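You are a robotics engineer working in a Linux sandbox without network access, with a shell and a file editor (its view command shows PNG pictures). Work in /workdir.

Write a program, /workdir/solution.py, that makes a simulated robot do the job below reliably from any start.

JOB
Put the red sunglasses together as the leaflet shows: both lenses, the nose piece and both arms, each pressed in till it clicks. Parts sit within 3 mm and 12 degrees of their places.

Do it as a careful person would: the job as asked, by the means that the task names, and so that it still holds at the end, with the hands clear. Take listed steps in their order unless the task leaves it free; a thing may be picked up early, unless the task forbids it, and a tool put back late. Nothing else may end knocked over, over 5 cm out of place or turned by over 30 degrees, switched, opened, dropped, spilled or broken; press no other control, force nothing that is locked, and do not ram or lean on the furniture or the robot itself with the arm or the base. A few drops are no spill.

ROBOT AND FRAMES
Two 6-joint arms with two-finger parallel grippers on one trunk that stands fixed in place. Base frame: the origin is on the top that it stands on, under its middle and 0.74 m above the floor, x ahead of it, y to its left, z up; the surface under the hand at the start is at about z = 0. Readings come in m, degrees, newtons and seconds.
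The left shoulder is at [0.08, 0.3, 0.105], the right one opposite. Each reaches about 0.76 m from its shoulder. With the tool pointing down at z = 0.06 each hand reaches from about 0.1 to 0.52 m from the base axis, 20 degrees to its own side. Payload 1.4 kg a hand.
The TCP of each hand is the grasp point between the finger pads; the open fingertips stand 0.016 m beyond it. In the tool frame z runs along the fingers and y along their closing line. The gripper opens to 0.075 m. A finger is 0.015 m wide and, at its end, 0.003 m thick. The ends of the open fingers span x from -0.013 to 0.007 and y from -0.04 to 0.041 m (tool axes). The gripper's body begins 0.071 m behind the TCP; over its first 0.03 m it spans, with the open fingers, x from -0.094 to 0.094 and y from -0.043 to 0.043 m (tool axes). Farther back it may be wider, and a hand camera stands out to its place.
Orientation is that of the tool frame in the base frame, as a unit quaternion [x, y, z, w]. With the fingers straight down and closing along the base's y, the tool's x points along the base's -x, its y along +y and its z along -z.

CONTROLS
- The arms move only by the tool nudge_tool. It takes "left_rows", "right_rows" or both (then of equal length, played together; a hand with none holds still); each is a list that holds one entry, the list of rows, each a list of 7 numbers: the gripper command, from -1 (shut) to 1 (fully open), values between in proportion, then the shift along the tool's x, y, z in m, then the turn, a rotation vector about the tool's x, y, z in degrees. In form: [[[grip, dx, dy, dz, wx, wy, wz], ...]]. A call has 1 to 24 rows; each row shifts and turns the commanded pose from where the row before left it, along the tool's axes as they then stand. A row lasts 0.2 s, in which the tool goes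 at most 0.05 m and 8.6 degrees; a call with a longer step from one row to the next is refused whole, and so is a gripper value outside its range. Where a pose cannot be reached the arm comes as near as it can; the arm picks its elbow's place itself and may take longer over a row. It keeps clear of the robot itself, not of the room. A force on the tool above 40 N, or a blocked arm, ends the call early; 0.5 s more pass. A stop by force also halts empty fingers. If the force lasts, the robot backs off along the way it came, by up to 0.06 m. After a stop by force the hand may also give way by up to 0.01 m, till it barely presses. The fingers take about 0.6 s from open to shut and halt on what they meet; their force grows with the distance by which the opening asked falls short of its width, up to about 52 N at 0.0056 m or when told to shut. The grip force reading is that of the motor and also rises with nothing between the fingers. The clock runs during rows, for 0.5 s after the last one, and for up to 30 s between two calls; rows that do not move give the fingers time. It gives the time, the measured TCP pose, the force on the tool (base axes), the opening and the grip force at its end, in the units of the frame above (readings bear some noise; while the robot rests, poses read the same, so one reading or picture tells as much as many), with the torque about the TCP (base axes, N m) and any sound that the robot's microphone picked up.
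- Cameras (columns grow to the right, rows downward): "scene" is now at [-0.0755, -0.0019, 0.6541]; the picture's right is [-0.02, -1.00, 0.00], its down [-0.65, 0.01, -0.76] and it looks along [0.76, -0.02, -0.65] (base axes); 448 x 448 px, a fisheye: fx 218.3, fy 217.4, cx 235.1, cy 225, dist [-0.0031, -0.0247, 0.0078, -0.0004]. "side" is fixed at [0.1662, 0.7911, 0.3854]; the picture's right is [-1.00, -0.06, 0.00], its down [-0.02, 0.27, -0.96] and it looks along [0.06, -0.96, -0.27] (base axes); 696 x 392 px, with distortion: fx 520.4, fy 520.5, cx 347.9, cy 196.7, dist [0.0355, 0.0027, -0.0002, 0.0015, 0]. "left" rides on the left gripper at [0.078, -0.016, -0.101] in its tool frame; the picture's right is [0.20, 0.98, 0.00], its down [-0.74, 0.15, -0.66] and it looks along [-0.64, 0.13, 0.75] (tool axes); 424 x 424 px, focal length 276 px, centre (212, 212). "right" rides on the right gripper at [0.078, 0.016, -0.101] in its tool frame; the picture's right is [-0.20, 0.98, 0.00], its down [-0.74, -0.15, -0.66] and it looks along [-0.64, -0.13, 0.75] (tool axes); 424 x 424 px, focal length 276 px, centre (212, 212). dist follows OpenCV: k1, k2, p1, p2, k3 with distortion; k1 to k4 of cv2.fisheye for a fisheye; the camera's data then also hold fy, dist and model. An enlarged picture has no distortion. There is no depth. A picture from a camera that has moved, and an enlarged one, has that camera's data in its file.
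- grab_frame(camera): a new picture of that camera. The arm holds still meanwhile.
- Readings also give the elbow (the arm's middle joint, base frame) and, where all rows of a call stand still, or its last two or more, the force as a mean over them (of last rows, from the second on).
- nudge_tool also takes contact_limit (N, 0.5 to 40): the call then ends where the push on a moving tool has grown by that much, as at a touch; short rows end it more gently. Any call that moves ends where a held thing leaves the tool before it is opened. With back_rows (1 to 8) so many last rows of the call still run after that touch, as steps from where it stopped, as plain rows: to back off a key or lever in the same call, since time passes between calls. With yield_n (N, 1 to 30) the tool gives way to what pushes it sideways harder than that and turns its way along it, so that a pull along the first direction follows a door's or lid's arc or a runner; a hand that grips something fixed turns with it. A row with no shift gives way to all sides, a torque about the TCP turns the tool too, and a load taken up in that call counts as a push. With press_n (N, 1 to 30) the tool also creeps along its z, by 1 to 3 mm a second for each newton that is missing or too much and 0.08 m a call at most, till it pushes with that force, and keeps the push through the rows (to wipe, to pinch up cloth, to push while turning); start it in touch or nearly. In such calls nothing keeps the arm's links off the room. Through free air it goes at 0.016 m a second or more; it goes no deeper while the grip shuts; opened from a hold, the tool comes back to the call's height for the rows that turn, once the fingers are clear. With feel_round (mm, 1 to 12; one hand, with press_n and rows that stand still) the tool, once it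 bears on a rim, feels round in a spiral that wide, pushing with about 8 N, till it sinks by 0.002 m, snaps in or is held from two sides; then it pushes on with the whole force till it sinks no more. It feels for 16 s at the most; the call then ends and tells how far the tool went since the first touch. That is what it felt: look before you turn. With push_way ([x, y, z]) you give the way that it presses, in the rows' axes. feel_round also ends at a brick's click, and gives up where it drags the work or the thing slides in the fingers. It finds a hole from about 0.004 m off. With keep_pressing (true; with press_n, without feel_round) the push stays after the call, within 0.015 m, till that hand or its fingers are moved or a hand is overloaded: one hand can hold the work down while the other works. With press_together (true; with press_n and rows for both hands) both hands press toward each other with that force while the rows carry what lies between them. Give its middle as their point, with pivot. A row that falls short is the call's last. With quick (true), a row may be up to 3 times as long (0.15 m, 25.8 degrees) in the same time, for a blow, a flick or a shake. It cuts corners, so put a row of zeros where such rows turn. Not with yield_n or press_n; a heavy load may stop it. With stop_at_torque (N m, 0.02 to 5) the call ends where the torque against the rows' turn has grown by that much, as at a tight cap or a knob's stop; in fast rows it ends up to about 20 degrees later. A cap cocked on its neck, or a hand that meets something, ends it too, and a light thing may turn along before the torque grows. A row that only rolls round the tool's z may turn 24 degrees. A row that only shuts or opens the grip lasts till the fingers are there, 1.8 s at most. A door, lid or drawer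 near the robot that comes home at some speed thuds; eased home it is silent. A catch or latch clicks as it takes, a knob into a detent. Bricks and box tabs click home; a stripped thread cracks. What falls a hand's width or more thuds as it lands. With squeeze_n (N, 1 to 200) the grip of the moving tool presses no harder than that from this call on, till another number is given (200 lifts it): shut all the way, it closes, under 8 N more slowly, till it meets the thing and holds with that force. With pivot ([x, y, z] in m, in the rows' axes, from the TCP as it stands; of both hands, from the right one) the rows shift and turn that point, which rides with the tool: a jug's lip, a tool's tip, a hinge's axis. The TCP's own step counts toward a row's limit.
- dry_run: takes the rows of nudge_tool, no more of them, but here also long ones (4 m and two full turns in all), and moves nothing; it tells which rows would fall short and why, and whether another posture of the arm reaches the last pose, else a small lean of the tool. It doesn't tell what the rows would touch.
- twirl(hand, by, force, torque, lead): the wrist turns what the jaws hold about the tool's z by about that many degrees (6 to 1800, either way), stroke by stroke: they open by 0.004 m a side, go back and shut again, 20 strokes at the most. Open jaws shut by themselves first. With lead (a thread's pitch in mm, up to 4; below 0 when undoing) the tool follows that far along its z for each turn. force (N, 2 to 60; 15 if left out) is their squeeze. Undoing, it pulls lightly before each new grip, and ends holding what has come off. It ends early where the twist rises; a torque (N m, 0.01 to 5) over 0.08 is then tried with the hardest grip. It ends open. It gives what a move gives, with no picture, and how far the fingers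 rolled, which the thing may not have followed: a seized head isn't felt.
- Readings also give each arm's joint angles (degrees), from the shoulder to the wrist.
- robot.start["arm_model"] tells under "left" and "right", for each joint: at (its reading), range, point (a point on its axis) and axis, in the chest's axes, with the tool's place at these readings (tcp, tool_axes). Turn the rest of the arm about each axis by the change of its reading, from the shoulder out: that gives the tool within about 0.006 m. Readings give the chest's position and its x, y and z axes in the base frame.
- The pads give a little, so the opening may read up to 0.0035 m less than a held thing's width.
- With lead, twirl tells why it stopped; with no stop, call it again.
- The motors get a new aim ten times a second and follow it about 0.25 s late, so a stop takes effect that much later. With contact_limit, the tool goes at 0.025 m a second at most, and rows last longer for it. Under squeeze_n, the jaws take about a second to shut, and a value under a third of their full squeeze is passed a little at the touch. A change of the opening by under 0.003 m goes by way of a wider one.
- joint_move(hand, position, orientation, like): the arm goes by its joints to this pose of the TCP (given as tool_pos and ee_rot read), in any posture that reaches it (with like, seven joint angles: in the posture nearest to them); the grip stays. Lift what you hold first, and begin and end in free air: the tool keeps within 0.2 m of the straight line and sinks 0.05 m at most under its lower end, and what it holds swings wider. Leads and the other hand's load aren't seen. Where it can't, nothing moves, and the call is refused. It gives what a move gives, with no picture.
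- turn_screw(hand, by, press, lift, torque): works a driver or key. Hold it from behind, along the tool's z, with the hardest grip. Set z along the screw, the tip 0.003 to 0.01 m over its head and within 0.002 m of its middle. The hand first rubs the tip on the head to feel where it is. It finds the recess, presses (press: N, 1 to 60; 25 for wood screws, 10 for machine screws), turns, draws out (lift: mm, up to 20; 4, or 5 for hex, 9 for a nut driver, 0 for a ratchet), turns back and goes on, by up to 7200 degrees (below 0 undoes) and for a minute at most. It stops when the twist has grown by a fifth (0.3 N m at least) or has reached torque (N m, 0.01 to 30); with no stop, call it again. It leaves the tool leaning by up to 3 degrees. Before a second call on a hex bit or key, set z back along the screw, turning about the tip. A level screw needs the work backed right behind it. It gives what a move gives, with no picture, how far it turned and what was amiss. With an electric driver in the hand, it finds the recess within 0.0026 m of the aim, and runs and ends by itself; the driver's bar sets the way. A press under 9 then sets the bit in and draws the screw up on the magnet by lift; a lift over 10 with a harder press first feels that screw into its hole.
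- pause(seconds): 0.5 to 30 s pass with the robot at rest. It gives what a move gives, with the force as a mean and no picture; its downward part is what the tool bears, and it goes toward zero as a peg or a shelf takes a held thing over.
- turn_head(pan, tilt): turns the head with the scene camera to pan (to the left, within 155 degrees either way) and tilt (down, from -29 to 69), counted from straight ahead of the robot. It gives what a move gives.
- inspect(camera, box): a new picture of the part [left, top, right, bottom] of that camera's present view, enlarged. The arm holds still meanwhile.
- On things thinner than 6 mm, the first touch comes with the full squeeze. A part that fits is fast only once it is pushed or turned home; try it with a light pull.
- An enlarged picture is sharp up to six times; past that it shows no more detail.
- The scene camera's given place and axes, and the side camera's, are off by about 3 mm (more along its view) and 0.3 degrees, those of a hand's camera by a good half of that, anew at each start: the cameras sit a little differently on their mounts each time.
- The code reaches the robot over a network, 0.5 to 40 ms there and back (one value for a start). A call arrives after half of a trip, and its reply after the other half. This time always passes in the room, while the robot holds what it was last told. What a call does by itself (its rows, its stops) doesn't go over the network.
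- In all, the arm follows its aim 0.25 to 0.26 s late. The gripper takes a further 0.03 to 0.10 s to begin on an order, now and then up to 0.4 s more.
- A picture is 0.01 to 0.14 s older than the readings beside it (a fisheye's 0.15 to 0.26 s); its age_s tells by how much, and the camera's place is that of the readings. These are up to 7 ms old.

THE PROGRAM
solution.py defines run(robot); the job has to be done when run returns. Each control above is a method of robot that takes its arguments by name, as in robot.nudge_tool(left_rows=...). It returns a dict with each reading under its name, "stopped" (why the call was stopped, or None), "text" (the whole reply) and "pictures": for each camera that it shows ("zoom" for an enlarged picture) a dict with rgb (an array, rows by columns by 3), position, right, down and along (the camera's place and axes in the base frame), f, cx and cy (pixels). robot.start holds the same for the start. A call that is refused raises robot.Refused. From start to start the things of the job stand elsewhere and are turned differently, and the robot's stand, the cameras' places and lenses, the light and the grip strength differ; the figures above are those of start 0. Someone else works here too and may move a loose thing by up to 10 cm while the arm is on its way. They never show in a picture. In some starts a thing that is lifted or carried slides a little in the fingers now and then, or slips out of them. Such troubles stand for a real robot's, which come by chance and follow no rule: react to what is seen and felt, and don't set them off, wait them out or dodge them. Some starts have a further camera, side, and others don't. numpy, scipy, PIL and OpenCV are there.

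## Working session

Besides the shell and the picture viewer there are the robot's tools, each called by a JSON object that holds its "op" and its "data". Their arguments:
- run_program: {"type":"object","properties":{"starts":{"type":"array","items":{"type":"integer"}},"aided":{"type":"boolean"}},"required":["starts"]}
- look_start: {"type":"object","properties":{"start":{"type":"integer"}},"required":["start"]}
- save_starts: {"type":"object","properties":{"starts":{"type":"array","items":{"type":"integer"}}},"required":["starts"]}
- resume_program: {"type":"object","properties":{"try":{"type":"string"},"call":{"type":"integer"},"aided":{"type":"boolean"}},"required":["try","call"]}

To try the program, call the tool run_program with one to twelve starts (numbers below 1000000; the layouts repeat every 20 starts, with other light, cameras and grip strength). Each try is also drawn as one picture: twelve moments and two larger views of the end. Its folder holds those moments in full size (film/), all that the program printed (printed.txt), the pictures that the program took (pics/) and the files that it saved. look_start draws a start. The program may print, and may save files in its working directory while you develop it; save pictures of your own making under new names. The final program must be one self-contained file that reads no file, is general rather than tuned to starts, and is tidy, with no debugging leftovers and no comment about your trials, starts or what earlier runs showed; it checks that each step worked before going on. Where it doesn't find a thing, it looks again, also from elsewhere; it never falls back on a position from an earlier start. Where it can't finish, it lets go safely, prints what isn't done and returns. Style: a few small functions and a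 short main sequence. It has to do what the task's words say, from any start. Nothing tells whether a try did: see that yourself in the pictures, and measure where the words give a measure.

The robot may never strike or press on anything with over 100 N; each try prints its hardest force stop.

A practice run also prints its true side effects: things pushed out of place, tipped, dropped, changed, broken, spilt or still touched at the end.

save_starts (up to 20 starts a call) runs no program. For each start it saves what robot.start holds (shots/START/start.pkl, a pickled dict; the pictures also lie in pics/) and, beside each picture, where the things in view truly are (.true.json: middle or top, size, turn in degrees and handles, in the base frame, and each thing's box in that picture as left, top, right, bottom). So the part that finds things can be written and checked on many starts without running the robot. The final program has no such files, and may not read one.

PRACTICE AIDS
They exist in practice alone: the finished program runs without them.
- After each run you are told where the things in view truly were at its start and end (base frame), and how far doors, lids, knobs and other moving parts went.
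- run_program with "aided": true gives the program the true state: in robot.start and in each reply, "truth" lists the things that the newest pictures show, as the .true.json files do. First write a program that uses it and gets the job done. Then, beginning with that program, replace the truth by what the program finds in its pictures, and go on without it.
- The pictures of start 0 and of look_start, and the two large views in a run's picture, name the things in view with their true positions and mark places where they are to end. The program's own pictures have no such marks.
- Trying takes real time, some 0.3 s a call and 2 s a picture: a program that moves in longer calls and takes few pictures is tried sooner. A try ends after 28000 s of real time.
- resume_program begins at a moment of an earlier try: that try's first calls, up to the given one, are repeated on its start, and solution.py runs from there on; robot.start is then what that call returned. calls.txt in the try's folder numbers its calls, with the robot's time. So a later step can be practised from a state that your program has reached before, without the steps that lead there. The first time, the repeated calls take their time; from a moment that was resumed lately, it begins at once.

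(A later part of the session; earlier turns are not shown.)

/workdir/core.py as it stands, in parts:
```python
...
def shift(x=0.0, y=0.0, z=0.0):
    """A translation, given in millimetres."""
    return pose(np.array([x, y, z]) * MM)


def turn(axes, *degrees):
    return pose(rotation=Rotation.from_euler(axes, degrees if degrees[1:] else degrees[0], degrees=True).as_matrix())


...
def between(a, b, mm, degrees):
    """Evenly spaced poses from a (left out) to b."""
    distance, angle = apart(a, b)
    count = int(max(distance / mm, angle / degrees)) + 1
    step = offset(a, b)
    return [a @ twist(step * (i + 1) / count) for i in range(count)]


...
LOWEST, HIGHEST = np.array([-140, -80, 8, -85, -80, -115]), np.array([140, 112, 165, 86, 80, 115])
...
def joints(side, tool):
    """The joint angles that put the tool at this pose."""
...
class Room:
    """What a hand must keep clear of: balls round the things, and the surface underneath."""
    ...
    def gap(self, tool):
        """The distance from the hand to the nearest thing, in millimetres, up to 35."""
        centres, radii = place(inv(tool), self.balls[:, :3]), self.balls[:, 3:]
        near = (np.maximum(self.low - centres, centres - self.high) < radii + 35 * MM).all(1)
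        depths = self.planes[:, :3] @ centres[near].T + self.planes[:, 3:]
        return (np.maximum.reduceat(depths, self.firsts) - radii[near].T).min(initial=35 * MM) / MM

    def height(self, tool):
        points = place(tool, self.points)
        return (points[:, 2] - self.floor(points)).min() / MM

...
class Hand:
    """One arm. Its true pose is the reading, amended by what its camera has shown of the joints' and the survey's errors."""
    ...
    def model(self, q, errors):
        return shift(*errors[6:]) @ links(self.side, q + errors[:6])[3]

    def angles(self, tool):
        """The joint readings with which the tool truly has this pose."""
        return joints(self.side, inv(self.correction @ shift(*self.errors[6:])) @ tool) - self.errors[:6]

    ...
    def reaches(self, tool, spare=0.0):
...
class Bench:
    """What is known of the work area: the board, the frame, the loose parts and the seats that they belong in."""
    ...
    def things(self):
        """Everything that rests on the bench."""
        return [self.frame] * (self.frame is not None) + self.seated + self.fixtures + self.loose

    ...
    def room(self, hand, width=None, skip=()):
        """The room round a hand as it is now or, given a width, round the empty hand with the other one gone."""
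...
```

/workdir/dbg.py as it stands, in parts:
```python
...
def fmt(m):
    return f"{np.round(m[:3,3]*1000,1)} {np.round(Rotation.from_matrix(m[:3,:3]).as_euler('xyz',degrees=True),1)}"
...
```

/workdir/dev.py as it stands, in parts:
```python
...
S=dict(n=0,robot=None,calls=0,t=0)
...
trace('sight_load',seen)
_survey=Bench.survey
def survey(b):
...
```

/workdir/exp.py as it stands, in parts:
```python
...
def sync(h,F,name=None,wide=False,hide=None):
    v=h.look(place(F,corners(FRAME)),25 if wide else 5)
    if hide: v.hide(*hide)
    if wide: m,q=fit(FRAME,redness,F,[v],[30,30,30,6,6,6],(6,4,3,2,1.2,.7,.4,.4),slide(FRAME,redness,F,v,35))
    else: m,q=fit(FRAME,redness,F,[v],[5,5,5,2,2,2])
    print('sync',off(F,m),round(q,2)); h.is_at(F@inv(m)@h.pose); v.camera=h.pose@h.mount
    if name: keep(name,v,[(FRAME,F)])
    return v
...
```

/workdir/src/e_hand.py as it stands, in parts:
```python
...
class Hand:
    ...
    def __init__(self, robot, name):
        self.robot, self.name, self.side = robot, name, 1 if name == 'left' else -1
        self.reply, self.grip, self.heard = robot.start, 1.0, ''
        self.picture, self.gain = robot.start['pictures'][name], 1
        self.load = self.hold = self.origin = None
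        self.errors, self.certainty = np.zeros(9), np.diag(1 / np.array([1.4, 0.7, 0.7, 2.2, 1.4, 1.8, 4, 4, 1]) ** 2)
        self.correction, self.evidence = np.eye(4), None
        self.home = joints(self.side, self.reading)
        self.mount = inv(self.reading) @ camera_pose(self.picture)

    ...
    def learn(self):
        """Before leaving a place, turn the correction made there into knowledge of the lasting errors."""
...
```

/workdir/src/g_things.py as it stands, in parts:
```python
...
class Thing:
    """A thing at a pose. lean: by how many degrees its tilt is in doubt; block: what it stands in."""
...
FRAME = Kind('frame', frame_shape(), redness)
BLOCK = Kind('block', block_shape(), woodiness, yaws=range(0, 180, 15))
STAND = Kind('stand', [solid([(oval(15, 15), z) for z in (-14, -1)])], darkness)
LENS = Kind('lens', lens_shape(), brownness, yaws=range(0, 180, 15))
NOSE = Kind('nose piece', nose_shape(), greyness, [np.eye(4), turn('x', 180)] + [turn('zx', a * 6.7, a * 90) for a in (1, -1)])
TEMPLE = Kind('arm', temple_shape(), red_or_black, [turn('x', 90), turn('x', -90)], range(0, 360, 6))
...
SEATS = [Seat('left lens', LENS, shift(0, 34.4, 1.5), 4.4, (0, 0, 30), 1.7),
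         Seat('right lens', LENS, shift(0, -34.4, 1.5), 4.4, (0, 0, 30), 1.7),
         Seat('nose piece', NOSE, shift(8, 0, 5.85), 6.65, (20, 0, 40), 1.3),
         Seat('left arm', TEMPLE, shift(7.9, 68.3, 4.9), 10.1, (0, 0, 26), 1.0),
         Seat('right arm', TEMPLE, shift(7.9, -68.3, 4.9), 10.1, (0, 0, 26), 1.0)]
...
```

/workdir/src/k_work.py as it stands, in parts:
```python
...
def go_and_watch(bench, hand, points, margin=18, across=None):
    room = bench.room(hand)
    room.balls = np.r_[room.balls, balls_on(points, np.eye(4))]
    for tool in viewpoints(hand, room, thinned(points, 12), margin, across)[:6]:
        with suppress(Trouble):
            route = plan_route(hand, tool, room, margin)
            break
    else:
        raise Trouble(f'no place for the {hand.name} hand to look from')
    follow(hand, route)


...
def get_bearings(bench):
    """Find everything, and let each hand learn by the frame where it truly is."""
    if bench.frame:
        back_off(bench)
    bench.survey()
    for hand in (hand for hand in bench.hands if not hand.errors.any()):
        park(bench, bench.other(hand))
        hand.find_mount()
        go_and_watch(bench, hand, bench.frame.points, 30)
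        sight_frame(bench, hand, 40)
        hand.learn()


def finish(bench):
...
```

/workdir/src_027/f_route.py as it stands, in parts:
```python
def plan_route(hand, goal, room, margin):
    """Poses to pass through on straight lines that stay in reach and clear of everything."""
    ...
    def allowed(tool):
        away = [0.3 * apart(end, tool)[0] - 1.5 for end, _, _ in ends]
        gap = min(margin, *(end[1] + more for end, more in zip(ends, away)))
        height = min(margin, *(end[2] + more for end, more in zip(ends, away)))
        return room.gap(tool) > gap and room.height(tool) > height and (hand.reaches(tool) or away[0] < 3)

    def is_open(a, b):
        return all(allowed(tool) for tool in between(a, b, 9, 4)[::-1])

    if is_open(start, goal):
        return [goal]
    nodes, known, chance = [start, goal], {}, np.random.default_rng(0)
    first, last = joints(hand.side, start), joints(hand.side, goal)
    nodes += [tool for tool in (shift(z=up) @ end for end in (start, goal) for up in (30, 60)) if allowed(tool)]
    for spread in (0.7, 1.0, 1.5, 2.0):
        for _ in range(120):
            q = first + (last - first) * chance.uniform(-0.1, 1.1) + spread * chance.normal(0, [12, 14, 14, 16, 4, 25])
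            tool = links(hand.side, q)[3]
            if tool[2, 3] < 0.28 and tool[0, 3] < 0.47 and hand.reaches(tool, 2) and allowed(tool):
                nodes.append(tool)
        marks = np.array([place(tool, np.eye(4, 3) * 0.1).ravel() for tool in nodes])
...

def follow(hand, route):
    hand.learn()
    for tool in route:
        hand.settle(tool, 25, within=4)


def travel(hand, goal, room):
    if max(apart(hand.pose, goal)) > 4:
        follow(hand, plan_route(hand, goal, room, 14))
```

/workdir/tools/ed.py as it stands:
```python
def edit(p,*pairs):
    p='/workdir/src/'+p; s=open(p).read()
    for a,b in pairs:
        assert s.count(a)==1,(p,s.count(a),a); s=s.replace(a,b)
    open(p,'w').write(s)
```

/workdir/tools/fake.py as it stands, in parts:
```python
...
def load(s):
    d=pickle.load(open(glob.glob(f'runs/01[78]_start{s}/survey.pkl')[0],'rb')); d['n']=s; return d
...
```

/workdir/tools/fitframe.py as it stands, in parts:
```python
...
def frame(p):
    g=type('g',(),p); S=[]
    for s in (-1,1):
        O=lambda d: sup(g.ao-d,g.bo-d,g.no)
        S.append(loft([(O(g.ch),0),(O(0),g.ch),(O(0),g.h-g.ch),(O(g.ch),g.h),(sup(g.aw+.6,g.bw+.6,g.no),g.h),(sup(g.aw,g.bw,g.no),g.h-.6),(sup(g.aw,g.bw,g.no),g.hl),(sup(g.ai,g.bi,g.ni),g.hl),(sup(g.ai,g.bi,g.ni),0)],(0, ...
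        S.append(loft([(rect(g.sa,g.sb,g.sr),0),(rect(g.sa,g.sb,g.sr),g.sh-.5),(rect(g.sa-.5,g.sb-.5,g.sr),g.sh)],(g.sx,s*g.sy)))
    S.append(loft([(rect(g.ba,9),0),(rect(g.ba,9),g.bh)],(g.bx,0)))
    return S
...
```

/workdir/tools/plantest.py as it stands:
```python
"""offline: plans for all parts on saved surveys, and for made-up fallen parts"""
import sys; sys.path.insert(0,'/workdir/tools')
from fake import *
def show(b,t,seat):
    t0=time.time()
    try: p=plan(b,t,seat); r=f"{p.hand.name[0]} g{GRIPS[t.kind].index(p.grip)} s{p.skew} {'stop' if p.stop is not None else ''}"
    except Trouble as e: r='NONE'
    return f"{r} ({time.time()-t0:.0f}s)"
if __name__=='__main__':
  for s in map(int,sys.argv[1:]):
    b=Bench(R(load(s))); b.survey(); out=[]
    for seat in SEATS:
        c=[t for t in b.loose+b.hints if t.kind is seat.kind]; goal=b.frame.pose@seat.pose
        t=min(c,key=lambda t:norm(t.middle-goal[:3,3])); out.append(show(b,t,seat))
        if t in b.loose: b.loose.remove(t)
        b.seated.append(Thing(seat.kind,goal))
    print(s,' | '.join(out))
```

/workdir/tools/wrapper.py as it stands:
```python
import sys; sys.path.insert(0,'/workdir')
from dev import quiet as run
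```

{"op": "run_program", "data": {"starts": [61,62,63,64,65,66,67,68,72,73]}}

```text
start 61: the program ran to its end; ended at 126 s after 102 calls; force stops 0; side effects: none; picture: runs/034_start61/film.png
truly, at the start (base frame, m): dark lens middle [0.244, 0.12, 0.024], turned -90.0 degrees; sunglasses arm middle [0.347, 0.112, 0.08], turned -90.0 degrees; dark lens middle [0.244, -0.18, 0.024], turned -90.0 degrees; sunglasses arm middle [0.347, -0.168, 0.08], turned -90.0 degrees; nose piece middle [0.334, 0.031, 0.015], turned 95.0 degrees; green work board middle [0.334, -0.03, 0.019], turned -90.0 degrees; sunglasses frame middle [0.274, -0.03, 0.016], turned -90.0 degrees; leaflet middle [0.618, -0.068, 0.133], turned -90.0 degrees; folded grey t-shirt middle [0.15, 0.648, 0.029], turned -89.0 degrees
truly, at the end (base frame, m): dark lens middle [0.274, 0.005, 0.012], turned -89.0 degrees; sunglasses arm middle [0.347, 0.112, 0.08], turned -90.0 degrees; dark lens middle [0.274, -0.064, 0.012], turned -91.0 degrees; sunglasses arm middle [0.347, -0.168, 0.08], turned -90.0 degrees; nose piece middle [0.334, 0.031, 0.015], turned 95.0 degrees; sunglasses frame middle [0.274, -0.029, 0.016], turned -90.0 degrees; green work board middle [0.334, -0.03, 0.019], turned -90.0 degrees; leaflet middle [0.618, -0.068, 0.133], turned -90.0 degrees; folded grey t-shirt middle [0.15, 0.648, 0.029], turned -89.0 degrees
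Setback: no clear way for the right hand.
Setback: no clear way for the right hand.
Setback: no clear way for the right hand.
Setback: no clear way for the right hand.
Setback: no clear way for the right hand.
Not fitted: nose piece, left arm, right arm
calls 102 t 126.4 cpu 75

start 62: the program ran to its end; ended at 423 s after 332 calls; force stops 0; side effects: none; picture: runs/034_start62/film.png
truly, at the start (base frame, m): dark lens middle [0.194, 0.07, 0.024], turned -90.0 degrees; sunglasses arm middle [0.297, 0.062, 0.08], turned -90.0 degrees; dark lens middle [0.194, -0.23, 0.024], turned -90.0 degrees; sunglasses arm middle [0.297, -0.218, 0.08], turned -90.0 degrees; nose piece middle [0.305, -0.306, 0.015], turned -146.0 degrees; green work board middle [0.284, -0.08, 0.019], turned -90.0 degrees; leaflet middle [0.57, -0.064, 0.133], turned -92.0 degrees; sunglasses frame middle [0.224, -0.08, 0.016], turned -90.0 degrees; folded grey t-shirt middle [0.1, 0.598, 0.029], turned -89.0 degrees; folded grey t-shirt middle [0.107, 0.601, 0.009], turned -91.0 degrees
truly, at the end (base frame, m): dark lens middle [0.224, -0.046, 0.012], turned -90.0 degrees; sunglasses arm middle [0.297, 0.062, 0.08], turned -90.0 degrees; dark lens middle [0.224, -0.115, 0.012], turned 90.0 degrees; sunglasses arm middle [0.297, -0.218, 0.08], turned -90.0 degrees; nose piece middle [0.319, -0.103, 0.015], turned -55.0 degrees; green work board middle [0.284, -0.08, 0.019], turned -90.0 degrees; leaflet middle [0.57, -0.064, 0.133], turned -92.0 degrees; sunglasses frame middle [0.224, -0.08, 0.016], turned -90.0 degrees; folded grey t-shirt middle [0.1, 0.598, 0.029], turned -89.0 degrees; folded grey t-shirt middle [0.107, 0.601, 0.009], turned -91.0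 degrees
Setback: no way to take the nose piece.
Setback: no way to take the nose piece.
Setback: no way to take the nose piece.
Setback: no way to take the nose piece.
Setback: no way to take the nose piece.
Not fitted: nose piece, left arm, right arm
calls 332 t 422.7 cpu 119

start 63: the program ran to its end; ended at 318 s after 263 calls; force stops 0; side effects: none; picture: runs/034_start63/film.png
truly, at the start (base frame, m): dark lens middle [0.244, 0.22, 0.024], turned -90.0 degrees; sunglasses arm middle [0.347, 0.212, 0.08], turned -90.0 degrees; dark lens middle [0.244, -0.08, 0.024], turned -90.0 degrees; sunglasses arm middle [0.347, -0.068, 0.08], turned -90.0 degrees; nose piece middle [0.064, 0.056, 0.007], turned -128.0 degrees; green work board middle [0.334, 0.07, 0.019], turned -90.0 degrees; sunglasses frame middle [0.274, 0.07, 0.016], turned -90.0 degrees; leaflet middle [0.635, 0.065, 0.133], turned -89.0 degrees
truly, at the end (base frame, m): dark lens middle [0.273, 0.105, 0.012], turned -90.0 degrees; sunglasses arm middle [0.347, 0.212, 0.08], turned -90.0 degrees; dark lens middle [0.273, 0.036, 0.012], turned -90.0 degrees; sunglasses arm middle [0.347, -0.068, 0.08], turned -90.0 degrees; nose piece middle [0.274, 0.071, 0.021], turned -91.0 degrees; green work board middle [0.334, 0.07, 0.019], turned -90.0 degrees; sunglasses frame middle [0.273, 0.071, 0.016], turned -90.0 degrees; leaflet middle [0.635, 0.065, 0.133], turned -89.0 degrees
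Setback: the nose piece was not caught.
DROPPED nose piece [28.66  2.42 36.48] [12.  -0.2  0.6]
calls 263 t 318.1 cpu 41

start 64: the program ran to its end; ended at 558 s after 394 calls; force stops 0; side effects: none; picture: runs/034_start64/film.png
truly, at the start (base frame, m): dark lens middle [0.244, 0.22, 0.024], turned -90.0 degrees; sunglasses arm middle [0.347, 0.212, 0.08], turned -90.0 degrees; dark lens middle [0.244, -0.08, 0.024], turned -90.0 degrees; sunglasses arm middle [0.347, -0.068, 0.08], turned -90.0 degrees; nose piece middle [0.39, -0.159, 0.015], turned -42.0 degrees; green work board middle [0.334, 0.07, 0.019], turned -90.0 degrees; sunglasses frame middle [0.274, 0.07, 0.016], turned -90.0 degrees; leaflet middle [0.631, 0.044, 0.133], turned -88.0 degrees
truly, at the end (base frame, m): dark lens middle [0.273, 0.104, 0.012], turned -89.0 degrees; sunglasses arm middle [0.347, 0.212, 0.08], turned -90.0 degrees; dark lens middle [0.273, 0.035, 0.012], turned -91.0 degrees; sunglasses arm middle [0.347, -0.068, 0.08], turned -90.0 degrees; nose piece middle [0.274, 0.07, 0.021], turned -91.0 degrees; green work board middle [0.334, 0.07, 0.019], turned -90.0 degrees; sunglasses frame middle [0.273, 0.07, 0.016], turned -90.0 degrees; leaflet middle [0.631, 0.044, 0.133], turned -88.0 degrees
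Setback: no way to take the nose piece.
Setback: no way to take the nose piece.
Setback: no way to take the nose piece.
Setback: no way to take the nose piece.
Setback: no way to take the nose piece.
Setback: the nose piece could not be turned round.
calls 394 t 557.8 cpu 139

start 65: the program ran to its end; ended at 373 s after 282 calls; force stops 0; side effects: none; picture: runs/034_start65/film.png
truly, at the start (base frame, m): dark lens middle [0.244, 0.17, 0.024], turned -90.0 degrees; sunglasses arm middle [0.347, 0.162, 0.08], turned -90.0 degrees; dark lens middle [0.244, -0.13, 0.024], turned -90.0 degrees; sunglasses arm middle [0.347, -0.118, 0.08], turned -90.0 degrees; nose piece middle [0.414, 0.052, 0.015], turned 126.0 degrees; leaflet middle [0.627, 0.129, 0.133], turned -92.0 degrees; green work board middle [0.334, 0.02, 0.019], turned -90.0 degrees; sunglasses frame middle [0.274, 0.02, 0.016], turned -90.0 degrees
truly, at the end (base frame, m): dark lens middle [0.274, 0.054, 0.012], turned -90.0 degrees; sunglasses arm middle [0.347, 0.162, 0.08], turned -90.0 degrees; dark lens middle [0.274, -0.015, 0.012], turned -90.0 degrees; sunglasses arm middle [0.347, -0.118, 0.08], turned -90.0 degrees; nose piece middle [0.313, 0.012, 0.015], turned -169.0 degrees; leaflet middle [0.627, 0.129, 0.133], turned -92.0 degrees; green work board middle [0.334, 0.02, 0.019], turned -90.0 degrees; sunglasses frame middle [0.274, 0.02, 0.016], turned -90.0 degrees
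Setback: no way to take the nose piece.
Setback: no way to take the nose piece.
Setback: no way to take the nose piece.
Setback: no way to take the nose piece.
Setback: no way to take the nose piece.
Not fitted: nose piece, left arm, right arm
calls 282 t 372.6 cpu 95

start 66: the program ran to its end; ended at 200 s after 158 calls; force stops 0; side effects: none; picture: runs/034_start66/film.png
truly, at the start (base frame, m): dark lens middle [0.244, 0.12, 0.024], turned -90.0 degrees; sunglasses arm middle [0.347, 0.112, 0.08], turned -90.0 degrees; dark lens middle [0.244, -0.18, 0.024], turned -90.0 degrees; sunglasses arm middle [0.347, -0.168, 0.08], turned -90.0 degrees; nose piece middle [0.417, 0.093, 0.015], turned 151.0 degrees; green work board middle [0.334, -0.03, 0.019], turned -90.0 degrees; sunglasses frame middle [0.274, -0.03, 0.016], turned -90.0 degrees; leaflet middle [0.628, -0.026, 0.133], turned -87.0 degrees; folded grey t-shirt middle [0.15, 0.648, 0.029], turned -89.0 degrees
truly, at the end (base frame, m): dark lens middle [0.274, 0.005, 0.012], turned -90.0 degrees; sunglasses arm middle [0.347, 0.112, 0.08], turned -90.0 degrees; dark lens middle [0.275, -0.064, 0.012], turned -90.0 degrees; sunglasses arm middle [0.347, -0.168, 0.08], turned -90.0 degrees; nose piece middle [0.275, -0.03, 0.021], turned -89.0 degrees; green work board middle [0.334, -0.03, 0.019], turned -90.0 degrees; sunglasses frame middle [0.274, -0.03, 0.016], turned -90.0 degrees; leaflet middle [0.628, -0.026, 0.133], turned -87.0 degrees
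Setback: no clear way for the left hand.
calls 158 t 200.3 cpu 21

start 67: the program ran to its end; ended at 205 s after 174 calls; force stops 0; side effects: none; picture: runs/034_start67/film.png
truly, at the start (base frame, m): dark lens middle [0.244, 0.17, 0.024], turned -90.0 degrees; sunglasses arm middle [0.347, 0.162, 0.08], turned -90.0 degrees; dark lens middle [0.244, -0.13, 0.024], turned -90.0 degrees; sunglasses arm middle [0.347, -0.118, 0.08], turned -90.0 degrees; nose piece middle [0.396, -0.176, 0.015], turned -179.0 degrees; green work board middle [0.334, 0.02, 0.019], turned -90.0 degrees; sunglasses frame middle [0.274, 0.02, 0.016], turned -90.0 degrees; leaflet middle [0.617, -0.024, 0.133], turned -89.0 degrees
truly, at the end (base frame, m): dark lens middle [0.273, 0.054, 0.012], turned -89.0 degrees; sunglasses arm middle [0.347, 0.162, 0.08], turned -90.0 degrees; dark lens middle [0.273, -0.015, 0.012], turned -90.0 degrees; sunglasses arm middle [0.347, -0.118, 0.08], turned -90.0 degrees; nose piece middle [0.274, 0.02, 0.021], turned -89.0 degrees; green work board middle [0.334, 0.02, 0.019], turned -90.0 degrees; sunglasses frame middle [0.273, 0.02, 0.016], turned -90.0 degrees; leaflet middle [0.617, -0.024, 0.133], turned -89.0 degrees
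Setback: no clear way for the right hand.
calls 174 t 205.0 cpu 25

start 68: the program ran to its end; ended at 446 s after 312 calls; force stops 0; side effects: none; picture: runs/034_start68/film.png
truly, at the start (base frame, m): dark lens middle [0.194, 0.12, 0.024], turned -90.0 degrees; sunglasses arm middle [0.297, 0.112, 0.08], turned -90.0 degrees; dark lens middle [0.194, -0.18, 0.024], turned -90.0 degrees; sunglasses arm middle [0.297, -0.168, 0.08], turned -90.0 degrees; nose piece middle [0.14, 0.156, 0.015], turned 101.0 degrees; leaflet middle [0.571, 0.095, 0.133], turned -89.0 degrees; green work board middle [0.284, -0.03, 0.019], turned -90.0 degrees; sunglasses frame middle [0.224, -0.03, 0.016], turned -90.0 degrees
truly, at the end (base frame, m): dark lens middle [0.224, 0.005, 0.012], turned -90.0 degrees; sunglasses arm middle [0.297, 0.112, 0.08], turned -90.0 degrees; dark lens middle [0.224, -0.064, 0.012], turned -90.0 degrees; sunglasses arm middle [0.297, -0.168, 0.08], turned -90.0 degrees; nose piece middle [0.329, -0.05, 0.015], turned 145.0 degrees; leaflet middle [0.571, 0.095, 0.133], turned -89.0 degrees; green work board middle [0.284, -0.03, 0.019], turned -90.0 degrees; sunglasses frame middle [0.224, -0.029, 0.016], turned -90.0 degrees
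Setback: no way to take the nose piece.
Setback: no way to take the nose piece.
Setback: no way to take the nose piece.
Setback: no way to take the nose piece.
Setback: no way to take the nose piece.
Not fitted: nose piece, left arm, right arm
calls 312 t 446.1 cpu 114

start 72: the program ran to its end; ended at 249 s after 212 calls; force stops 0; side effects: none; picture: runs/034_start72/film.png
truly, at the start (base frame, m): dark lens middle [0.244, 0.07, 0.024], turned -90.0 degrees; sunglasses arm middle [0.347, 0.062, 0.08], turned -90.0 degrees; dark lens middle [0.244, -0.23, 0.024], turned -90.0 degrees; sunglasses arm middle [0.347, -0.218, 0.08], turned -90.0 degrees; nose piece middle [0.448, -0.239, 0.015], turned -12.0 degrees; green work board middle [0.334, -0.08, 0.019], turned -90.0 degrees; sunglasses frame middle [0.274, -0.08, 0.016], turned -90.0 degrees; leaflet middle [0.629, -0.041, 0.133], turned -89.0 degrees; folded grey t-shirt middle [0.15, 0.598, 0.029], turned -89.0 degrees; folded grey t-shirt middle [0.157, 0.601, 0.009], turned -91.0 degrees
truly, at the end (base frame, m): dark lens middle [0.274, -0.045, 0.012], turned -90.0 degrees; sunglasses arm middle [0.347, 0.062, 0.08], turned -90.0 degrees; dark lens middle [0.274, -0.114, 0.012], turned -91.0 degrees; sunglasses arm middle [0.347, -0.218, 0.08], turned -90.0 degrees; nose piece middle [0.275, -0.08, 0.021], turned -91.0 degrees; green work board middle [0.334, -0.08, 0.019], turned -90.0 degrees; sunglasses frame middle [0.274, -0.08, 0.016], turned -90.0 degrees; leaflet middle [0.629, -0.041, 0.133], turned -89.0 degrees; folded grey t-shirt middle [0.15, 0.598, 0.029], turned -89.0 degrees; folded grey t-shirt middle [0.157, 0.601, 0.009], turned -91.0 degrees
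DROPPED nose piece [ 50.16 -36.78  26.38] [-1.8 12.7  0.3]
calls 212 t 248.6 cpu 28

start 73: the program ran to its end; ended at 1361 s after 726 calls; force stops 0; side effects: none; picture: runs/034_start73/film.png
truly, at the start (base frame, m): dark lens middle [0.244, 0.12, 0.024], turned -90.0 degrees; sunglasses arm middle [0.347, 0.112, 0.08], turned -90.0 degrees; dark lens middle [0.244, -0.18, 0.024], turned -90.0 degrees; sunglasses arm middle [0.347, -0.168, 0.08], turned -90.0 degrees; nose piece middle [0.283, 0.208, 0.015], turned -69.0 degrees; green work board middle [0.334, -0.03, 0.019], turned -90.0 degrees; sunglasses frame middle [0.274, -0.03, 0.016], turned -90.0 degrees; leaflet middle [0.626, -0.067, 0.133], turned -91.0 degrees; folded grey t-shirt middle [0.15, 0.648, 0.029], turned -89.0 degrees
truly, at the end (base frame, m): dark lens middle [0.274, 0.005, 0.012], turned -90.0 degrees; sunglasses arm middle [0.347, 0.112, 0.08], turned -90.0 degrees; dark lens middle [0.274, -0.064, 0.012], turned -89.0 degrees; sunglasses arm middle [0.347, -0.168, 0.08], turned -90.0 degrees; nose piece middle [0.269, 0.003, 0.021], turned -168.0 degrees; green work board middle [0.334, -0.03, 0.019], turned -90.0 degrees; sunglasses frame middle [0.274, -0.029, 0.016], turned -90.0 degrees; leaflet middle [0.626, -0.067, 0.133], turned -91.0 degrees; folded grey t-shirt middle [0.15, 0.648, 0.029], turned -89.0 degrees
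Setback: the nose piece is not where it was.
Setback: no way to take the nose piece.
Setback: no way to take the nose piece.
Setback: the nose piece is not where it was.
Setback: no way to take the nose piece.
Not fitted: nose piece, left arm, right arm
calls 726 t 1360.9 cpu 401
```

```bash
cd /workdir && for s in 61 62 64 65 68; do echo "== $s"; grep -v "_frame\|_thing\|_load\|sight_load\|clicks" runs/034_start$s/log.txt | awk '/fit_part  nose/{f=1} f' | cut -c1-200 | head -22; done
```

```text
== 61
[102 t126] fit_part  nose piece
[102 t126] plan left grip 0 skew 15 at [333.1  33.5   8. ] [   0.    0. -176.] stop False
[102 t126] hover 
Setback: no clear way for the right hand.
[102 t126] back_off 
Setback: no clear way for the right hand.
[102 t126] back_off 
Setback: no clear way for the right hand.
[102 t126] back_off 
Setback: no clear way for the right hand.
[102 t126] back_off 
Setback: no clear way for the right hand.
[102 t126] back_off 
Setback: no clear way for the right hand.
[102 t126] back_off 
Setback: no clear way for the right hand.
[102 t126] back_off 
Setback: no clear way for the right hand.
[102 t126] back_off 
Setback: no clear way for the right hand.
[102 t126] back_off 
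Setback: no clear way for the right hand.
== 62
[106 t128] fit_part  nose piece
[106 t128] plan right grip 0 skew 15 at [ 307.3 -317.9    8. ] [ -0.    0.  -56.1] stop False
[106 t128] hover 
[131 t152] take w 12.9 held [-0.64 -0.79 -0.92] [-0.3  0.4  0.1]
DROPPED nose piece [ 8.8  -6.36 38.01] [-15.1 -11.5   6.8]
Setback: practice drop.
[138 t167] back_off 
[150] survey frame [222. -85.   8.] -0; arm [303.  56.  12.] 0; arm [ 302. -226.   12.] -1 hints [('nose piece', array([ 243., -111.,   15.])), ('nose piece', array([  62., -379.,   10.]))]
[150 t174] fit_part  nose piece
[153 t184] go_and_watch right [ 274.3 -161.8   67.9] [-179.7   10.2  -45.2]
   071_close nose piece q0.91 [ 245.7 -106.6   29.5] [178.1  -2.7  34.7]
[155 t184] look_closely nose piece [ 245.7 -106.6   29.5] [178.1  -2.7  34.7]
[155 t184] plan right grip 20 skew 0 at [ 245.7 -106.6   29.5] [178.1  -2.7  34.7] stop [ 324.9 -112.5    8. ] [  0.    0.  -60.1]
[155 t184] hover 
[177 t210] take w 26.4 held [ 0.74  0.45 -0.29] [-0.  -0.  -0.3]
[177 t210] set_down right
[190 t234] go_and_watch right [ 355.  -154.1   68.6] [-180.    10.1  -44.7]
   076_close nose piece q0.91 [ 317.4 -119.6   14.9] [-88.8   5.  -55.2]
[191 t234] look_closely nose piece [ 317.4 -119.6   14.9] [-88.8   5.  -55.2]
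Setback: no way to take the nose piece.
[191 t234] back_off 
[201] survey frame [222. -85.   8.] -0; arm [303.  56.  12.] 0; arm [ 302. -226.   12.] -1; nose piece [ 325. -110.   19.] -60 hints []
== 64
[114 t133] fit_part  nose piece
[114 t133] plan right grip 0 skew 0 at [ 394.5 -153.4    8. ] [-0.   0.  46.7] stop False
[114 t133] hover 
[138 t155] take w 13.5 held [-0.76  0.75  0.14] [0.2 0.  0.1]
DROPPED nose piece [  9.92 -41.49  33.89] [-13.7 -10.3   1.8]
Setback: practice drop.
[143 t163] back_off 
[154] survey frame [276.  68.   8.] -0; arm [356. 208.  12.] 0; arm [355. -71.  12.] -1 hints [('nose piece', array([292.,  27.,  15.])), ('nose piece', array([ 36., 345.,  10.])), ('nose piece', arra
[154 t171] fit_part  nose piece
[157 t181] go_and_watch left [328.3  84.9  51.7] [-179.9   24.9   44.8]
   065_close nose piece q0.86 [288.7  13.7   8.2] [-1.8  0.9  1.3]
   066_close nose piece q0.84 [250.3 -58.8  13.8] [ 14.9 -11.6  85.3]
[159 t181] look_closely nose piece [288.7  13.7   8.2] [-1.8  0.9  1.3]
Setback: no way to take the nose piece.
[159 t181] back_off 
[170] survey frame [276.  68.   8.] -0; arm [356. 208.  12.] 0; arm [355. -71.  12.] -1 hints [('nose piece', array([292.,  24.,  15.])), ('nose piece', array([183., 348.,  15.])), ('nose piece', arra
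[170 t196] fit_part  nose piece
[173 t206] go_and_watch left [327.8  81.2  52.5] [-179.5   25.    44.9]
   069_close nose piece q0.87 [288.2  13.4   8.2] [-2.1  1.1  1.1]
   070_close nose piece q0.88 [246.9 -65.5  10.6] [ -19.2   23.  -138.1]
[175 t206] look_closely nose piece [288.2  13.4   8.2] [-2.1  1.1  1.1]
Setback: no way to take the nose piece.
== 65
[109 t124] fit_part  nose piece
[109 t124] plan left grip 0 skew 0 at [409.6  48.1   8. ] [   0.    -0.  -146.3] stop False
[109 t124] hover 
[134 t156] take w 13.5 held [ 0.22  0.37 -1.18] [-0.  -0.2 -0.1]
DROPPED nose piece [34.87  6.23 26.5 ] [-12.5   1.7   2.3]
Setback: practice drop.
[138 t165] back_off 
[150] survey frame [277.  19.   8.] 0; arm [355. 159.  12.] 2; arm [ 357. -119.   12.] -2 hints [('nose piece', array([313.,  11.,  18.])), ('nose piece', array([182., 343.,  15.]))]
[150 t173] fit_part  nose piece
[153 t183] go_and_watch left [346.   61.6  70.6] [-179.7    9.5   45. ]
   065_close nose piece q0.92 [322.4  20.1  14.3] [90.1  7.4 10.7]
[155 t183] look_closely nose piece [322.4  20.1  14.3] [90.1  7.4 10.7]
Setback: no way to take the nose piece.
[155 t183] back_off 
[166] survey frame [277.  19.   8.] 0; arm [355. 159.  12.] 2; arm [ 357. -119.   12.] -2 hints [('nose piece', array([313.,  11.,  18.]))]
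[166 t196] fit_part  nose piece
[169 t206] go_and_watch left [345.4  60.3  70.4] [-179.7    9.6   44.9]
   068_close nose piece q0.90 [322.5  19.6  14.3] [90.   7.1 11.1]
[171 t206] look_closely nose piece [322.5  19.6  14.3] [90.   7.1 11.1]
Setback: no way to take the nose piece.
[171 t206] back_off 
[181] survey frame [277.  19.   8.] 0; arm [355. 159.  12.] 2; arm [ 357. -119.   12.] -2 hints [('nose piece', array([313.,  12.,  18.]))]
== 68
[106 t127] fit_part  nose piece
[106 t127] plan left grip 0 skew 0 at [136.4 156.9   8. ] [  -0.1   -0.  -168.6] stop False
[106 t127] hover 
[132 t159] take w 13.2 held [ 0.22 -0.28  0.37] [0.1 0.1 0.1]
DROPPED nose piece [-22.32  54.71  28.67] [2.2 9.9 0.6]
Setback: practice drop.
[136 t169] back_off 
[149] survey frame [229. -29.   8.] 0; arm [ 311. -171.   12.] 0; arm [310. 112.  12.] 0; nose piece [164.  28.   8.] 171 hints []
[149 t178] fit_part  nose piece
[149 t178] plan left grip 0 skew 0 at [164.  28.   8.] [ -0.   -0.  170.6] stop False
[149 t178] hover 
[153 t194] plan left grip 21 skew 0 at [164.1  28.2  22. ] [179.8  -0.3 168.9] stop [334.5 -53.5   8. ] [  0.   0. -30.]
[153 t194] hover 
[172 t215] take w 26.3 held [ 0.53 -0.12  0.9 ] [-0.   0.1  0.1]
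[172 t215] set_down left
[187 t243] go_and_watch right [332.  -88.   83.5] [179.6  -9.8 -60.1]
   068_close nose piece q0.92 [346.3 -51.8  14.2] [ 89.5   8.1 -33.8]
[188 t243] look_closely nose piece [346.3 -51.8  14.2] [ 89.5   8.1 -33.8]
Setback: no way to take the nose piece.
[188 t243] back_off 
[199] survey frame [229. -29.   8.] 0; arm [ 311. -171.   12.] 0; arm [310. 112.  12.] 0; nose piece [343. -48.  19.] -40 hints []
[199 t255] fit_part  nose piece
```

```bash
cd /workdir && cat > /tmp/e.py <<'EOF'
import sys; sys.path.insert(0,'tools')
from ed import edit
edit('g_things.py',("turn('zx', a * 6.7, a * 90)","turn('zx', -a * 6.7, a * 90)"))
edit('../dev.py',('''_survey=Bench.survey''','''_route=core.plan_route
def route(hand,goal,room,margin):
    try: return _route(hand,goal,room,margin)
    except Trouble:
        print('   no route',hand.name,fmt(hand.pose),'->',fmt(goal),'gap',round(room.gap(hand.pose)),round(room.gap(goal)),'height',round(room.height(hand.pose)),'reach',hand.reaches(hand.pose),hand.reaches(goal),np.round(hand.angles(hand.pose)))
        dump('noroute'); raise
core.plan_route=route
def dump(name):
    b=S['bench']; d=dict(board=b.board,half=b.half,lists={k:[(t.kind.name,t.pose,t.lean,b.fixtures.index(t.block) if t.block else None) for t in v] for k,v in dict(frame=[b.frame],fixtures=b.fixtures,loose=b.loose,seated=b.seated,hints=b.hints).items()},empty=[s.name for s in b.empty],
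        hands=[{k:v for k,v in vars(h).items() if k not in ('robot','load','hold','origin','reply')}|dict(reply={k:v for k,v in h.reply.items() if k!='pictures'},load=h.load and (h.load.kind.name,h.load.pose)) for h in b.hands])
    pickle.dump(d,open(name+'.pkl','wb'))
def undump(path):
    d=pickle.load(open(path,'rb')); K={k.name:k for k in (FRAME,BLOCK,STAND,LENS,NOSE,TEMPLE)}; b=Bench.__new__(Bench); b.board,b.half,b.misses=d['board'],d['half'],[]
    for k,v in d['lists'].items(): setattr(b,k,[Thing(K[n],p,l,None if i is None else b.fixtures[i]) for n,p,l,i in v])
    b.frame=b.frame[0]; b.empty=[s for s in SEATS if s.name in d['empty']]; b.hands=[]
    for v in d['hands']:
        h=Hand.__new__(Hand); vars(h).update(v); h.load=h.load and Thing(K[h.load[0]],h.load[1]); b.hands.append(h)
    return b
_plan=core.plan
def plan_(b,t,s):
    try: return _plan(b,t,s)
    except Trouble: dump('noplan'); raise
core.plan=plan_
_survey=Bench.survey'''))
EOF
python3 /tmp/e.py && sh tools/build.sh && cp tools/wrapper.py solution.py && python3 -c "import solution" && grep -v "_frame\|_thing\|_load\|sight_load" runs/034_start61/log.txt | head -24 | cut -c1-200;  for s in 66 67; do grep -B3 -A1 "no clear" runs/034_start$s/log.txt | cut -c1-200; done
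```

```text
[8] survey frame [281. -27.   8.] -0; arm [361. 114.  12.] 1; arm [ 361. -166.   12.] -1; lens [250. 123.  22.] 0; lens [ 250. -175.   22.] 179; nose piece [333.  34.   8.] -176 hints []
[12 t14] go_and_watch left [286.6  10.8  83.3] [179.9  -9.8  59.9]
[19 t28] go_and_watch right [288.6 -62.3  82.3] [179.6 -10.  -59.6]
[20 t28] fit_part  left lens
[20 t28] plan left grip 1 skew 0 at [249.8 122.6  22. ] [-0.   0.1  0.3] stop False
[20 t28] hover 
[40 t51] take w 38.1 held [-0.72  0.93  0.14] [-0.   0.3  0.1]
[60] !! nudge_tool None ['heard: snap'] [-0.8, 1.5, 3.3] [-0.1, 0.1, -1.4]
[60 t75] clicks 5 True heard: snap F [-0.8, 1.5, 3.3] [281.1   8.6  28.1] [-179.5   -0.1   89.6]
[62 t78] fit_part  right lens
[62 t78] plan right grip 0 skew 180 at [ 250.  -175.2   22. ] [ -0.   -0.1 179. ] stop False
[62 t78] hover 
[84 t104] take w 38.0 held [ 0.38  0.34 -0.79] [-0.2 -0.2 -0.1]
[100] !! nudge_tool None ['heard: snap'] [0.2, 0.5, 0.4] [2.1, 2.7, 7.2]
[100 t124] clicks 5 True heard: snap F [2.1, 2.7, 7.2] [281.1 -61.2  27.9] [179.7   0.  -90.1]
[102 t126] fit_part  nose piece
[102 t126] plan left grip 0 skew 15 at [333.1  33.5   8. ] [   0.    0. -176.] stop False
[102 t126] hover 
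Setback: no clear way for the right hand.
[102 t126] back_off 
Setback: no clear way for the right hand.
[102 t126] back_off 
Setback: no clear way for the right hand.
[102 t126] back_off 
   073_thing l q0.91 [-0.42 -0.17 -0.16] [0. 0. 0.]
   074_thing l q0.89 [-0.03  0.06  0.19] [ 0.1 -0.   0. ]
[128 t157] take w 13.3 held [-0.29 -0.87 -0.49] [-0.1 -0.   0.1]
Setback: no clear way for the left hand.
[128 t157] back_off 
   079_thing r q0.82 [-0.7  -0.37  0.33] [-0.7 -0.1  0.2]
   080_thing r q0.82 [-0.06 -0.07 -0.  ] [-0.4 -0.1 -0. ]
[135 t153] take w 13.4 held [-0.75  0.37  0.86] [ 0.1 -0.2  0.2]
Setback: no clear way for the right hand.
[135 t153] back_off 
```

{"op": "run_program", "data": {"starts": [61]}}

```text
start 61: the program ran to its end; ended at 131 s after 109 calls; force stops 0; side effects: none; picture: runs/035_start61/film.png
truly, at the start (base frame, m): dark lens middle [0.244, 0.12, 0.024], turned -90.0 degrees; sunglasses arm middle [0.347, 0.112, 0.08], turned -90.0 degrees; dark lens middle [0.244, -0.18, 0.024], turned -90.0 degrees; sunglasses arm middle [0.347, -0.168, 0.08], turned -90.0 degrees; nose piece middle [0.334, 0.031, 0.015], turned 95.0 degrees; green work board middle [0.334, -0.03, 0.019], turned -90.0 degrees; sunglasses frame middle [0.274, -0.03, 0.016], turned -90.0 degrees; leaflet middle [0.618, -0.068, 0.133], turned -90.0 degrees; folded grey t-shirt middle [0.15, 0.648, 0.029], turned -89.0 degrees
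truly, at the end (base frame, m): dark lens middle [0.274, 0.005, 0.012], turned -90.0 degrees; sunglasses arm middle [0.347, 0.112, 0.08], turned -90.0 degrees; dark lens middle [0.274, -0.064, 0.012], turned -90.0 degrees; sunglasses arm middle [0.347, -0.168, 0.08], turned -90.0 degrees; nose piece middle [0.334, 0.031, 0.015], turned 95.0 degrees; sunglasses frame middle [0.274, -0.03, 0.016], turned -90.0 degrees; green work board middle [0.334, -0.03, 0.019], turned -90.0 degrees; leaflet middle [0.618, -0.068, 0.133], turned -90.0 degrees; folded grey t-shirt middle [0.15, 0.648, 0.029], turned -89.0 degrees
Setback: no clear way for the right hand.
Setback: no clear way for the right hand.
Setback: no clear way for the right hand.
Setback: no clear way for the right hand.
Setback: no clear way for the right hand.
Not fitted: nose piece, left arm, right arm
calls 109 t 131.2 cpu 59
```

```bash
cd /workdir && grep "no route" runs/035_start61/log.txt | head -2; cat > /tmp/t.py <<'EOF'
import sys; sys.path.insert(0,'/workdir')
from dev import *
b=undump('runs/035_start61/noroute.pkl'); h=b.hands[1]; room=b.room(h)
goal=h.model(h.home,h.errors)
for up in (0,5,10,20,30,45,60):
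    t=shift(z=up)@h.pose; print(up,round(room.gap(t),1),round(room.height(t),1),h.reaches(t),np.round(h.angles(t)))
for t in between(h.pose,goal,25,10): print(fmt(t),round(room.gap(t),1),round(room.height(t),1),h.reaches(t))
for th in b.things(): print(th.kind.name,fmt(th.pose),round(Room(h.side,h.width,th.balls,b.ground).gap(h.pose)))
EOF
python3 /tmp/t.py
```

```text
   no route right [280.9 -61.2  53.2] [179.6  -0.2 -90. ] -> [ 407.  -282.3  130. ] [-179.9    2.7 -179.5] gap 19 35 height 23 reach True False [49. 22. 95. 69.  2. 40.]
   no route right [280.9 -61.2  53.2] [179.6  -0.2 -90. ] -> [ 407.  -282.3  130. ] [-179.9    2.7 -179.5] gap 19 35 height 23 reach True False [49. 22. 95. 69.  2. 40.]
0 19.4 23.3 True [49. 22. 95. 69.  2. 40.]
5 19.4 28.3 True [49. 22. 94. 70.  2. 40.]
10 23.2 33.3 True [49. 22. 93. 71.  2. 40.]
20 33.2 43.3 True [49. 22. 91. 73.  2. 40.]
30 35.0 53.3 True [49. 22. 89. 76.  2. 40.]
45 35.0 68.3 True [49. 21. 86. 79.  2. 40.]
60 35.0 83.3 True [49. 21. 82. 82.  2. 40.]
[292.4 -81.3  60.2] [179.8   0.  -98.1] 20.1 30.3 True
[ 303.8 -101.4   67.2] [ 180.     0.2 -106.3] 27.1 43.1 True
[ 315.3 -121.5   74.1] [-179.8    0.5 -114.4] 7.9 50.1 True
[ 326.8 -141.6   81.1] [-179.7    0.7 -122.5] -6.6 57.0 True
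[ 338.2 -161.7   88.1] [-179.6    1.  -130.7] -9.3 63.9 True
[ 349.7 -181.8   95.1] [-179.6    1.3 -138.8] -9.3 70.9 True
[ 361.2 -201.9  102.1] [-179.6    1.6 -146.9] 11.1 77.8 True
[ 372.6 -222.   109. ] [-179.6    1.9 -155.1] 18.6 84.8 True
[ 384.1 -242.1  116. ] [-179.7    2.1 -163.2] 35.0 91.7 True
[ 395.6 -262.2  123. ] [-179.8    2.4 -171.3] 35.0 98.7 True
[ 407.  -282.3  130. ] [-179.9    2.7 -179.5] 35.0 105.6 False
frame [280.8 -26.6   8.1] [ 0.   0.2 -0.1] 19
lens [280.9   7.8   9.6] [ 0.   0.2 -0.1] 35
lens [280.8 -61.    9.6] [ 0.   0.2 -0.1] 23
block [361.2 113.5   8. ] [0.1 0.  0.7] 35
block [ 361.3 -166.2    8. ] [-0.1  0.  -0.6] 35
stand [ 250.  -175.2   22. ] [ -0.   -0.1 178.6] 35
stand [249.8 122.6  22. ] [-0.   0.1  0.3] 35
arm [361.  113.5  12. ] [-0.7 -0.9  0.9] 35
arm [ 361.1 -166.1   12. ] [-1.7 -0.9 -0.7] 35
nose piece [333.2  33.5   8. ] [   0.    0. -176.] 35
```

```bash
cd /workdir && cat >> /tmp/t.py <<'EOF'
print(np.round(h.home,1),np.round(h.angles(goal),1),np.round(h.errors,1),fmt(h.correction))
EOF
python3 /tmp/t.py | tail -1; python3 - <<'EOF'
import pickle,glob,sys
sys.path.insert(0,'/workdir')
from core import *
for f in sorted(glob.glob('/workdir/runs/0[23]*/sync.pkl'))[:0]: pass
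for f in sorted(glob.glob('/workdir/shots/*/start.pkl')):
    s=pickle.load(open(f,'rb')); print(f.split('/')[-2],np.round(s['left_joint angles']),np.round(s['right_joint angles']),np.round(s['right_tool_pos'],3))
EOF
```

```text
[ 0.2 25.1 72.8 82.6  0.1 -0.6] [ 1.1 28.3 68.4 86.2 -0.9 -1.3] [ 1.3 -0.1 -0.4 -2.8 -0.2 -0.5 -3.   7.7  0.3] [  3.8   0.1 -11.8] [ 1.1 -2.4 -0.2]
0 [ 0. 25.  0. 73. 82. 90.  1.] [ 0. 25.  0. 73. 82. 90.  0.] [ 0.398 -0.298  0.131]
1 [ 0. 25.  0. 73. 82. 90.  0.] [ 0. 25.  0. 72. 83. 90.  0.] [ 0.398 -0.298  0.13 ]
10 [ 0. 25.  0. 72. 83. 90.  0.] [ 0. 25.  0. 73. 82. 90.  0.] [ 0.398 -0.297  0.132]
11 [ 0. 25.  0. 72. 82. 90.  0.] [ 0. 25.  0. 73. 82. 90.  0.] [ 0.398 -0.297  0.131]
12 [ 0. 24.  0. 77. 78. 90.  0.] [ 0. 25.  0. 73. 83. 90.  0.] [ 0.397 -0.299  0.132]
13 [ 0. 25.  0. 72. 83. 90.  0.] [ 0. 25.  0. 73. 82. 90.  1.] [ 0.399 -0.298  0.131]
14 [ 0. 25.  0. 72. 83. 90.  0.] [ 0. 25.  0. 73. 82. 90. -0.] [ 0.398 -0.298  0.131]
15 [ 0. 25.  0. 75. 80. 90.  0.] [ 0. 25.  0. 73. 82. 90.  0.] [ 0.4   -0.297  0.131]
16 [ 0. 25.  0. 72. 83. 90.  0.] [ 0. 25.  0. 73. 82. 90.  0.] [ 0.399 -0.297  0.131]
17 [ 0. 25.  0. 72. 83. 90.  0.] [ 0. 25.  0. 73. 82. 90.  1.] [ 0.399 -0.297  0.131]
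18 [ 0. 25.  0. 72. 83. 90.  1.] [ 0. 25.  0. 73. 83. 90.  0.] [ 0.397 -0.297  0.131]
19 [ 0. 25.  0. 78. 77. 90.  0.] [ 0. 25.  0. 73. 82. 90.  0.] [ 0.399 -0.298  0.131]
2 [ 0. 25.  0. 73. 82. 90.  0.] [ 0. 25.  0. 73. 82. 90.  1.] [ 0.398 -0.298  0.131]
3 [ 0. 25.  0. 72. 83. 90.  0.] [ 0. 25.  0. 73. 82. 90.  0.] [ 0.399 -0.297  0.131]
4 [ 0. 25.  0. 72. 83. 90.  1.] [ 0. 25.  0. 73. 82. 90.  0.] [ 0.4   -0.298  0.131]
5 [ 0. 25.  0. 76. 80. 90.  0.] [ 0. 25.  0. 73. 82. 90.  0.] [ 0.397 -0.298  0.131]
6 [ 0. 25.  0. 72. 83. 90.  0.] [ 0. 25.  0. 73. 82. 90.  0.] [ 0.4   -0.297  0.131]
7 [ 0. 25.  0. 73. 82. 90.  1.] [ 0. 25.  0. 73. 82. 90.  0.] [ 0.397 -0.298  0.132]
8 [ 0. 25.  0. 78. 77. 90.  0.] [ 0. 25.  0. 73. 82. 90.  1.] [ 0.399 -0.298  0.131]
9 [ 0. 25.  0. 78. 78. 90.  0.] [ 0. 25.  0. 73. 82. 90.  1.] [ 0.399 -0.297  0.131]
```

```bash
cd /workdir && cat > /tmp/e.py <<'EOF'
import sys; sys.path.insert(0,'tools')
from ed import edit
edit('e_hand.py',("self.home = joints(self.side, self.reading)","self.home = np.minimum(joints(self.side, self.reading), HIGHEST - 6)"))
edit('f_route.py',('''    nodes, known, chance = [start, goal], {}, np.random.default_rng(0)
''','''    nodes, known, chance = [start, goal], {}, hand.chance
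'''),('''def follow(hand, route):
    hand.learn()
''','''def follow(hand, route):
'''),('''        follow(hand, plan_route(hand, goal, room, 14))''','''        hand.learn()
        follow(hand, plan_route(hand, goal, room, 14))'''),
('''(hand.reaches(tool) or away[0] < 3)''','''(hand.reaches(tool, -1.5 * (away[1] < 6)) or away[0] < 3)'''))
edit('e_hand.py',("        self.load = self.hold = self.origin = None\n","        self.load = self.hold = self.origin = None\n        self.chance = np.random.default_rng(0)\n"))
edit('k_work.py',('''    room = bench.room(hand)
    room.balls''','''    hand.learn()
    room = bench.room(hand)
    room.balls'''))
EOF
python3 /tmp/e.py && sh tools/build.sh && python3 -c "import solution" && python3 tools/plantest.py 3
```

```text
3 l g1 s0  (0s) | r g0 s0  (0s) | l g3 s0  (0s) | l g0 s0  (0s) | r g1 s0  (0s)
```

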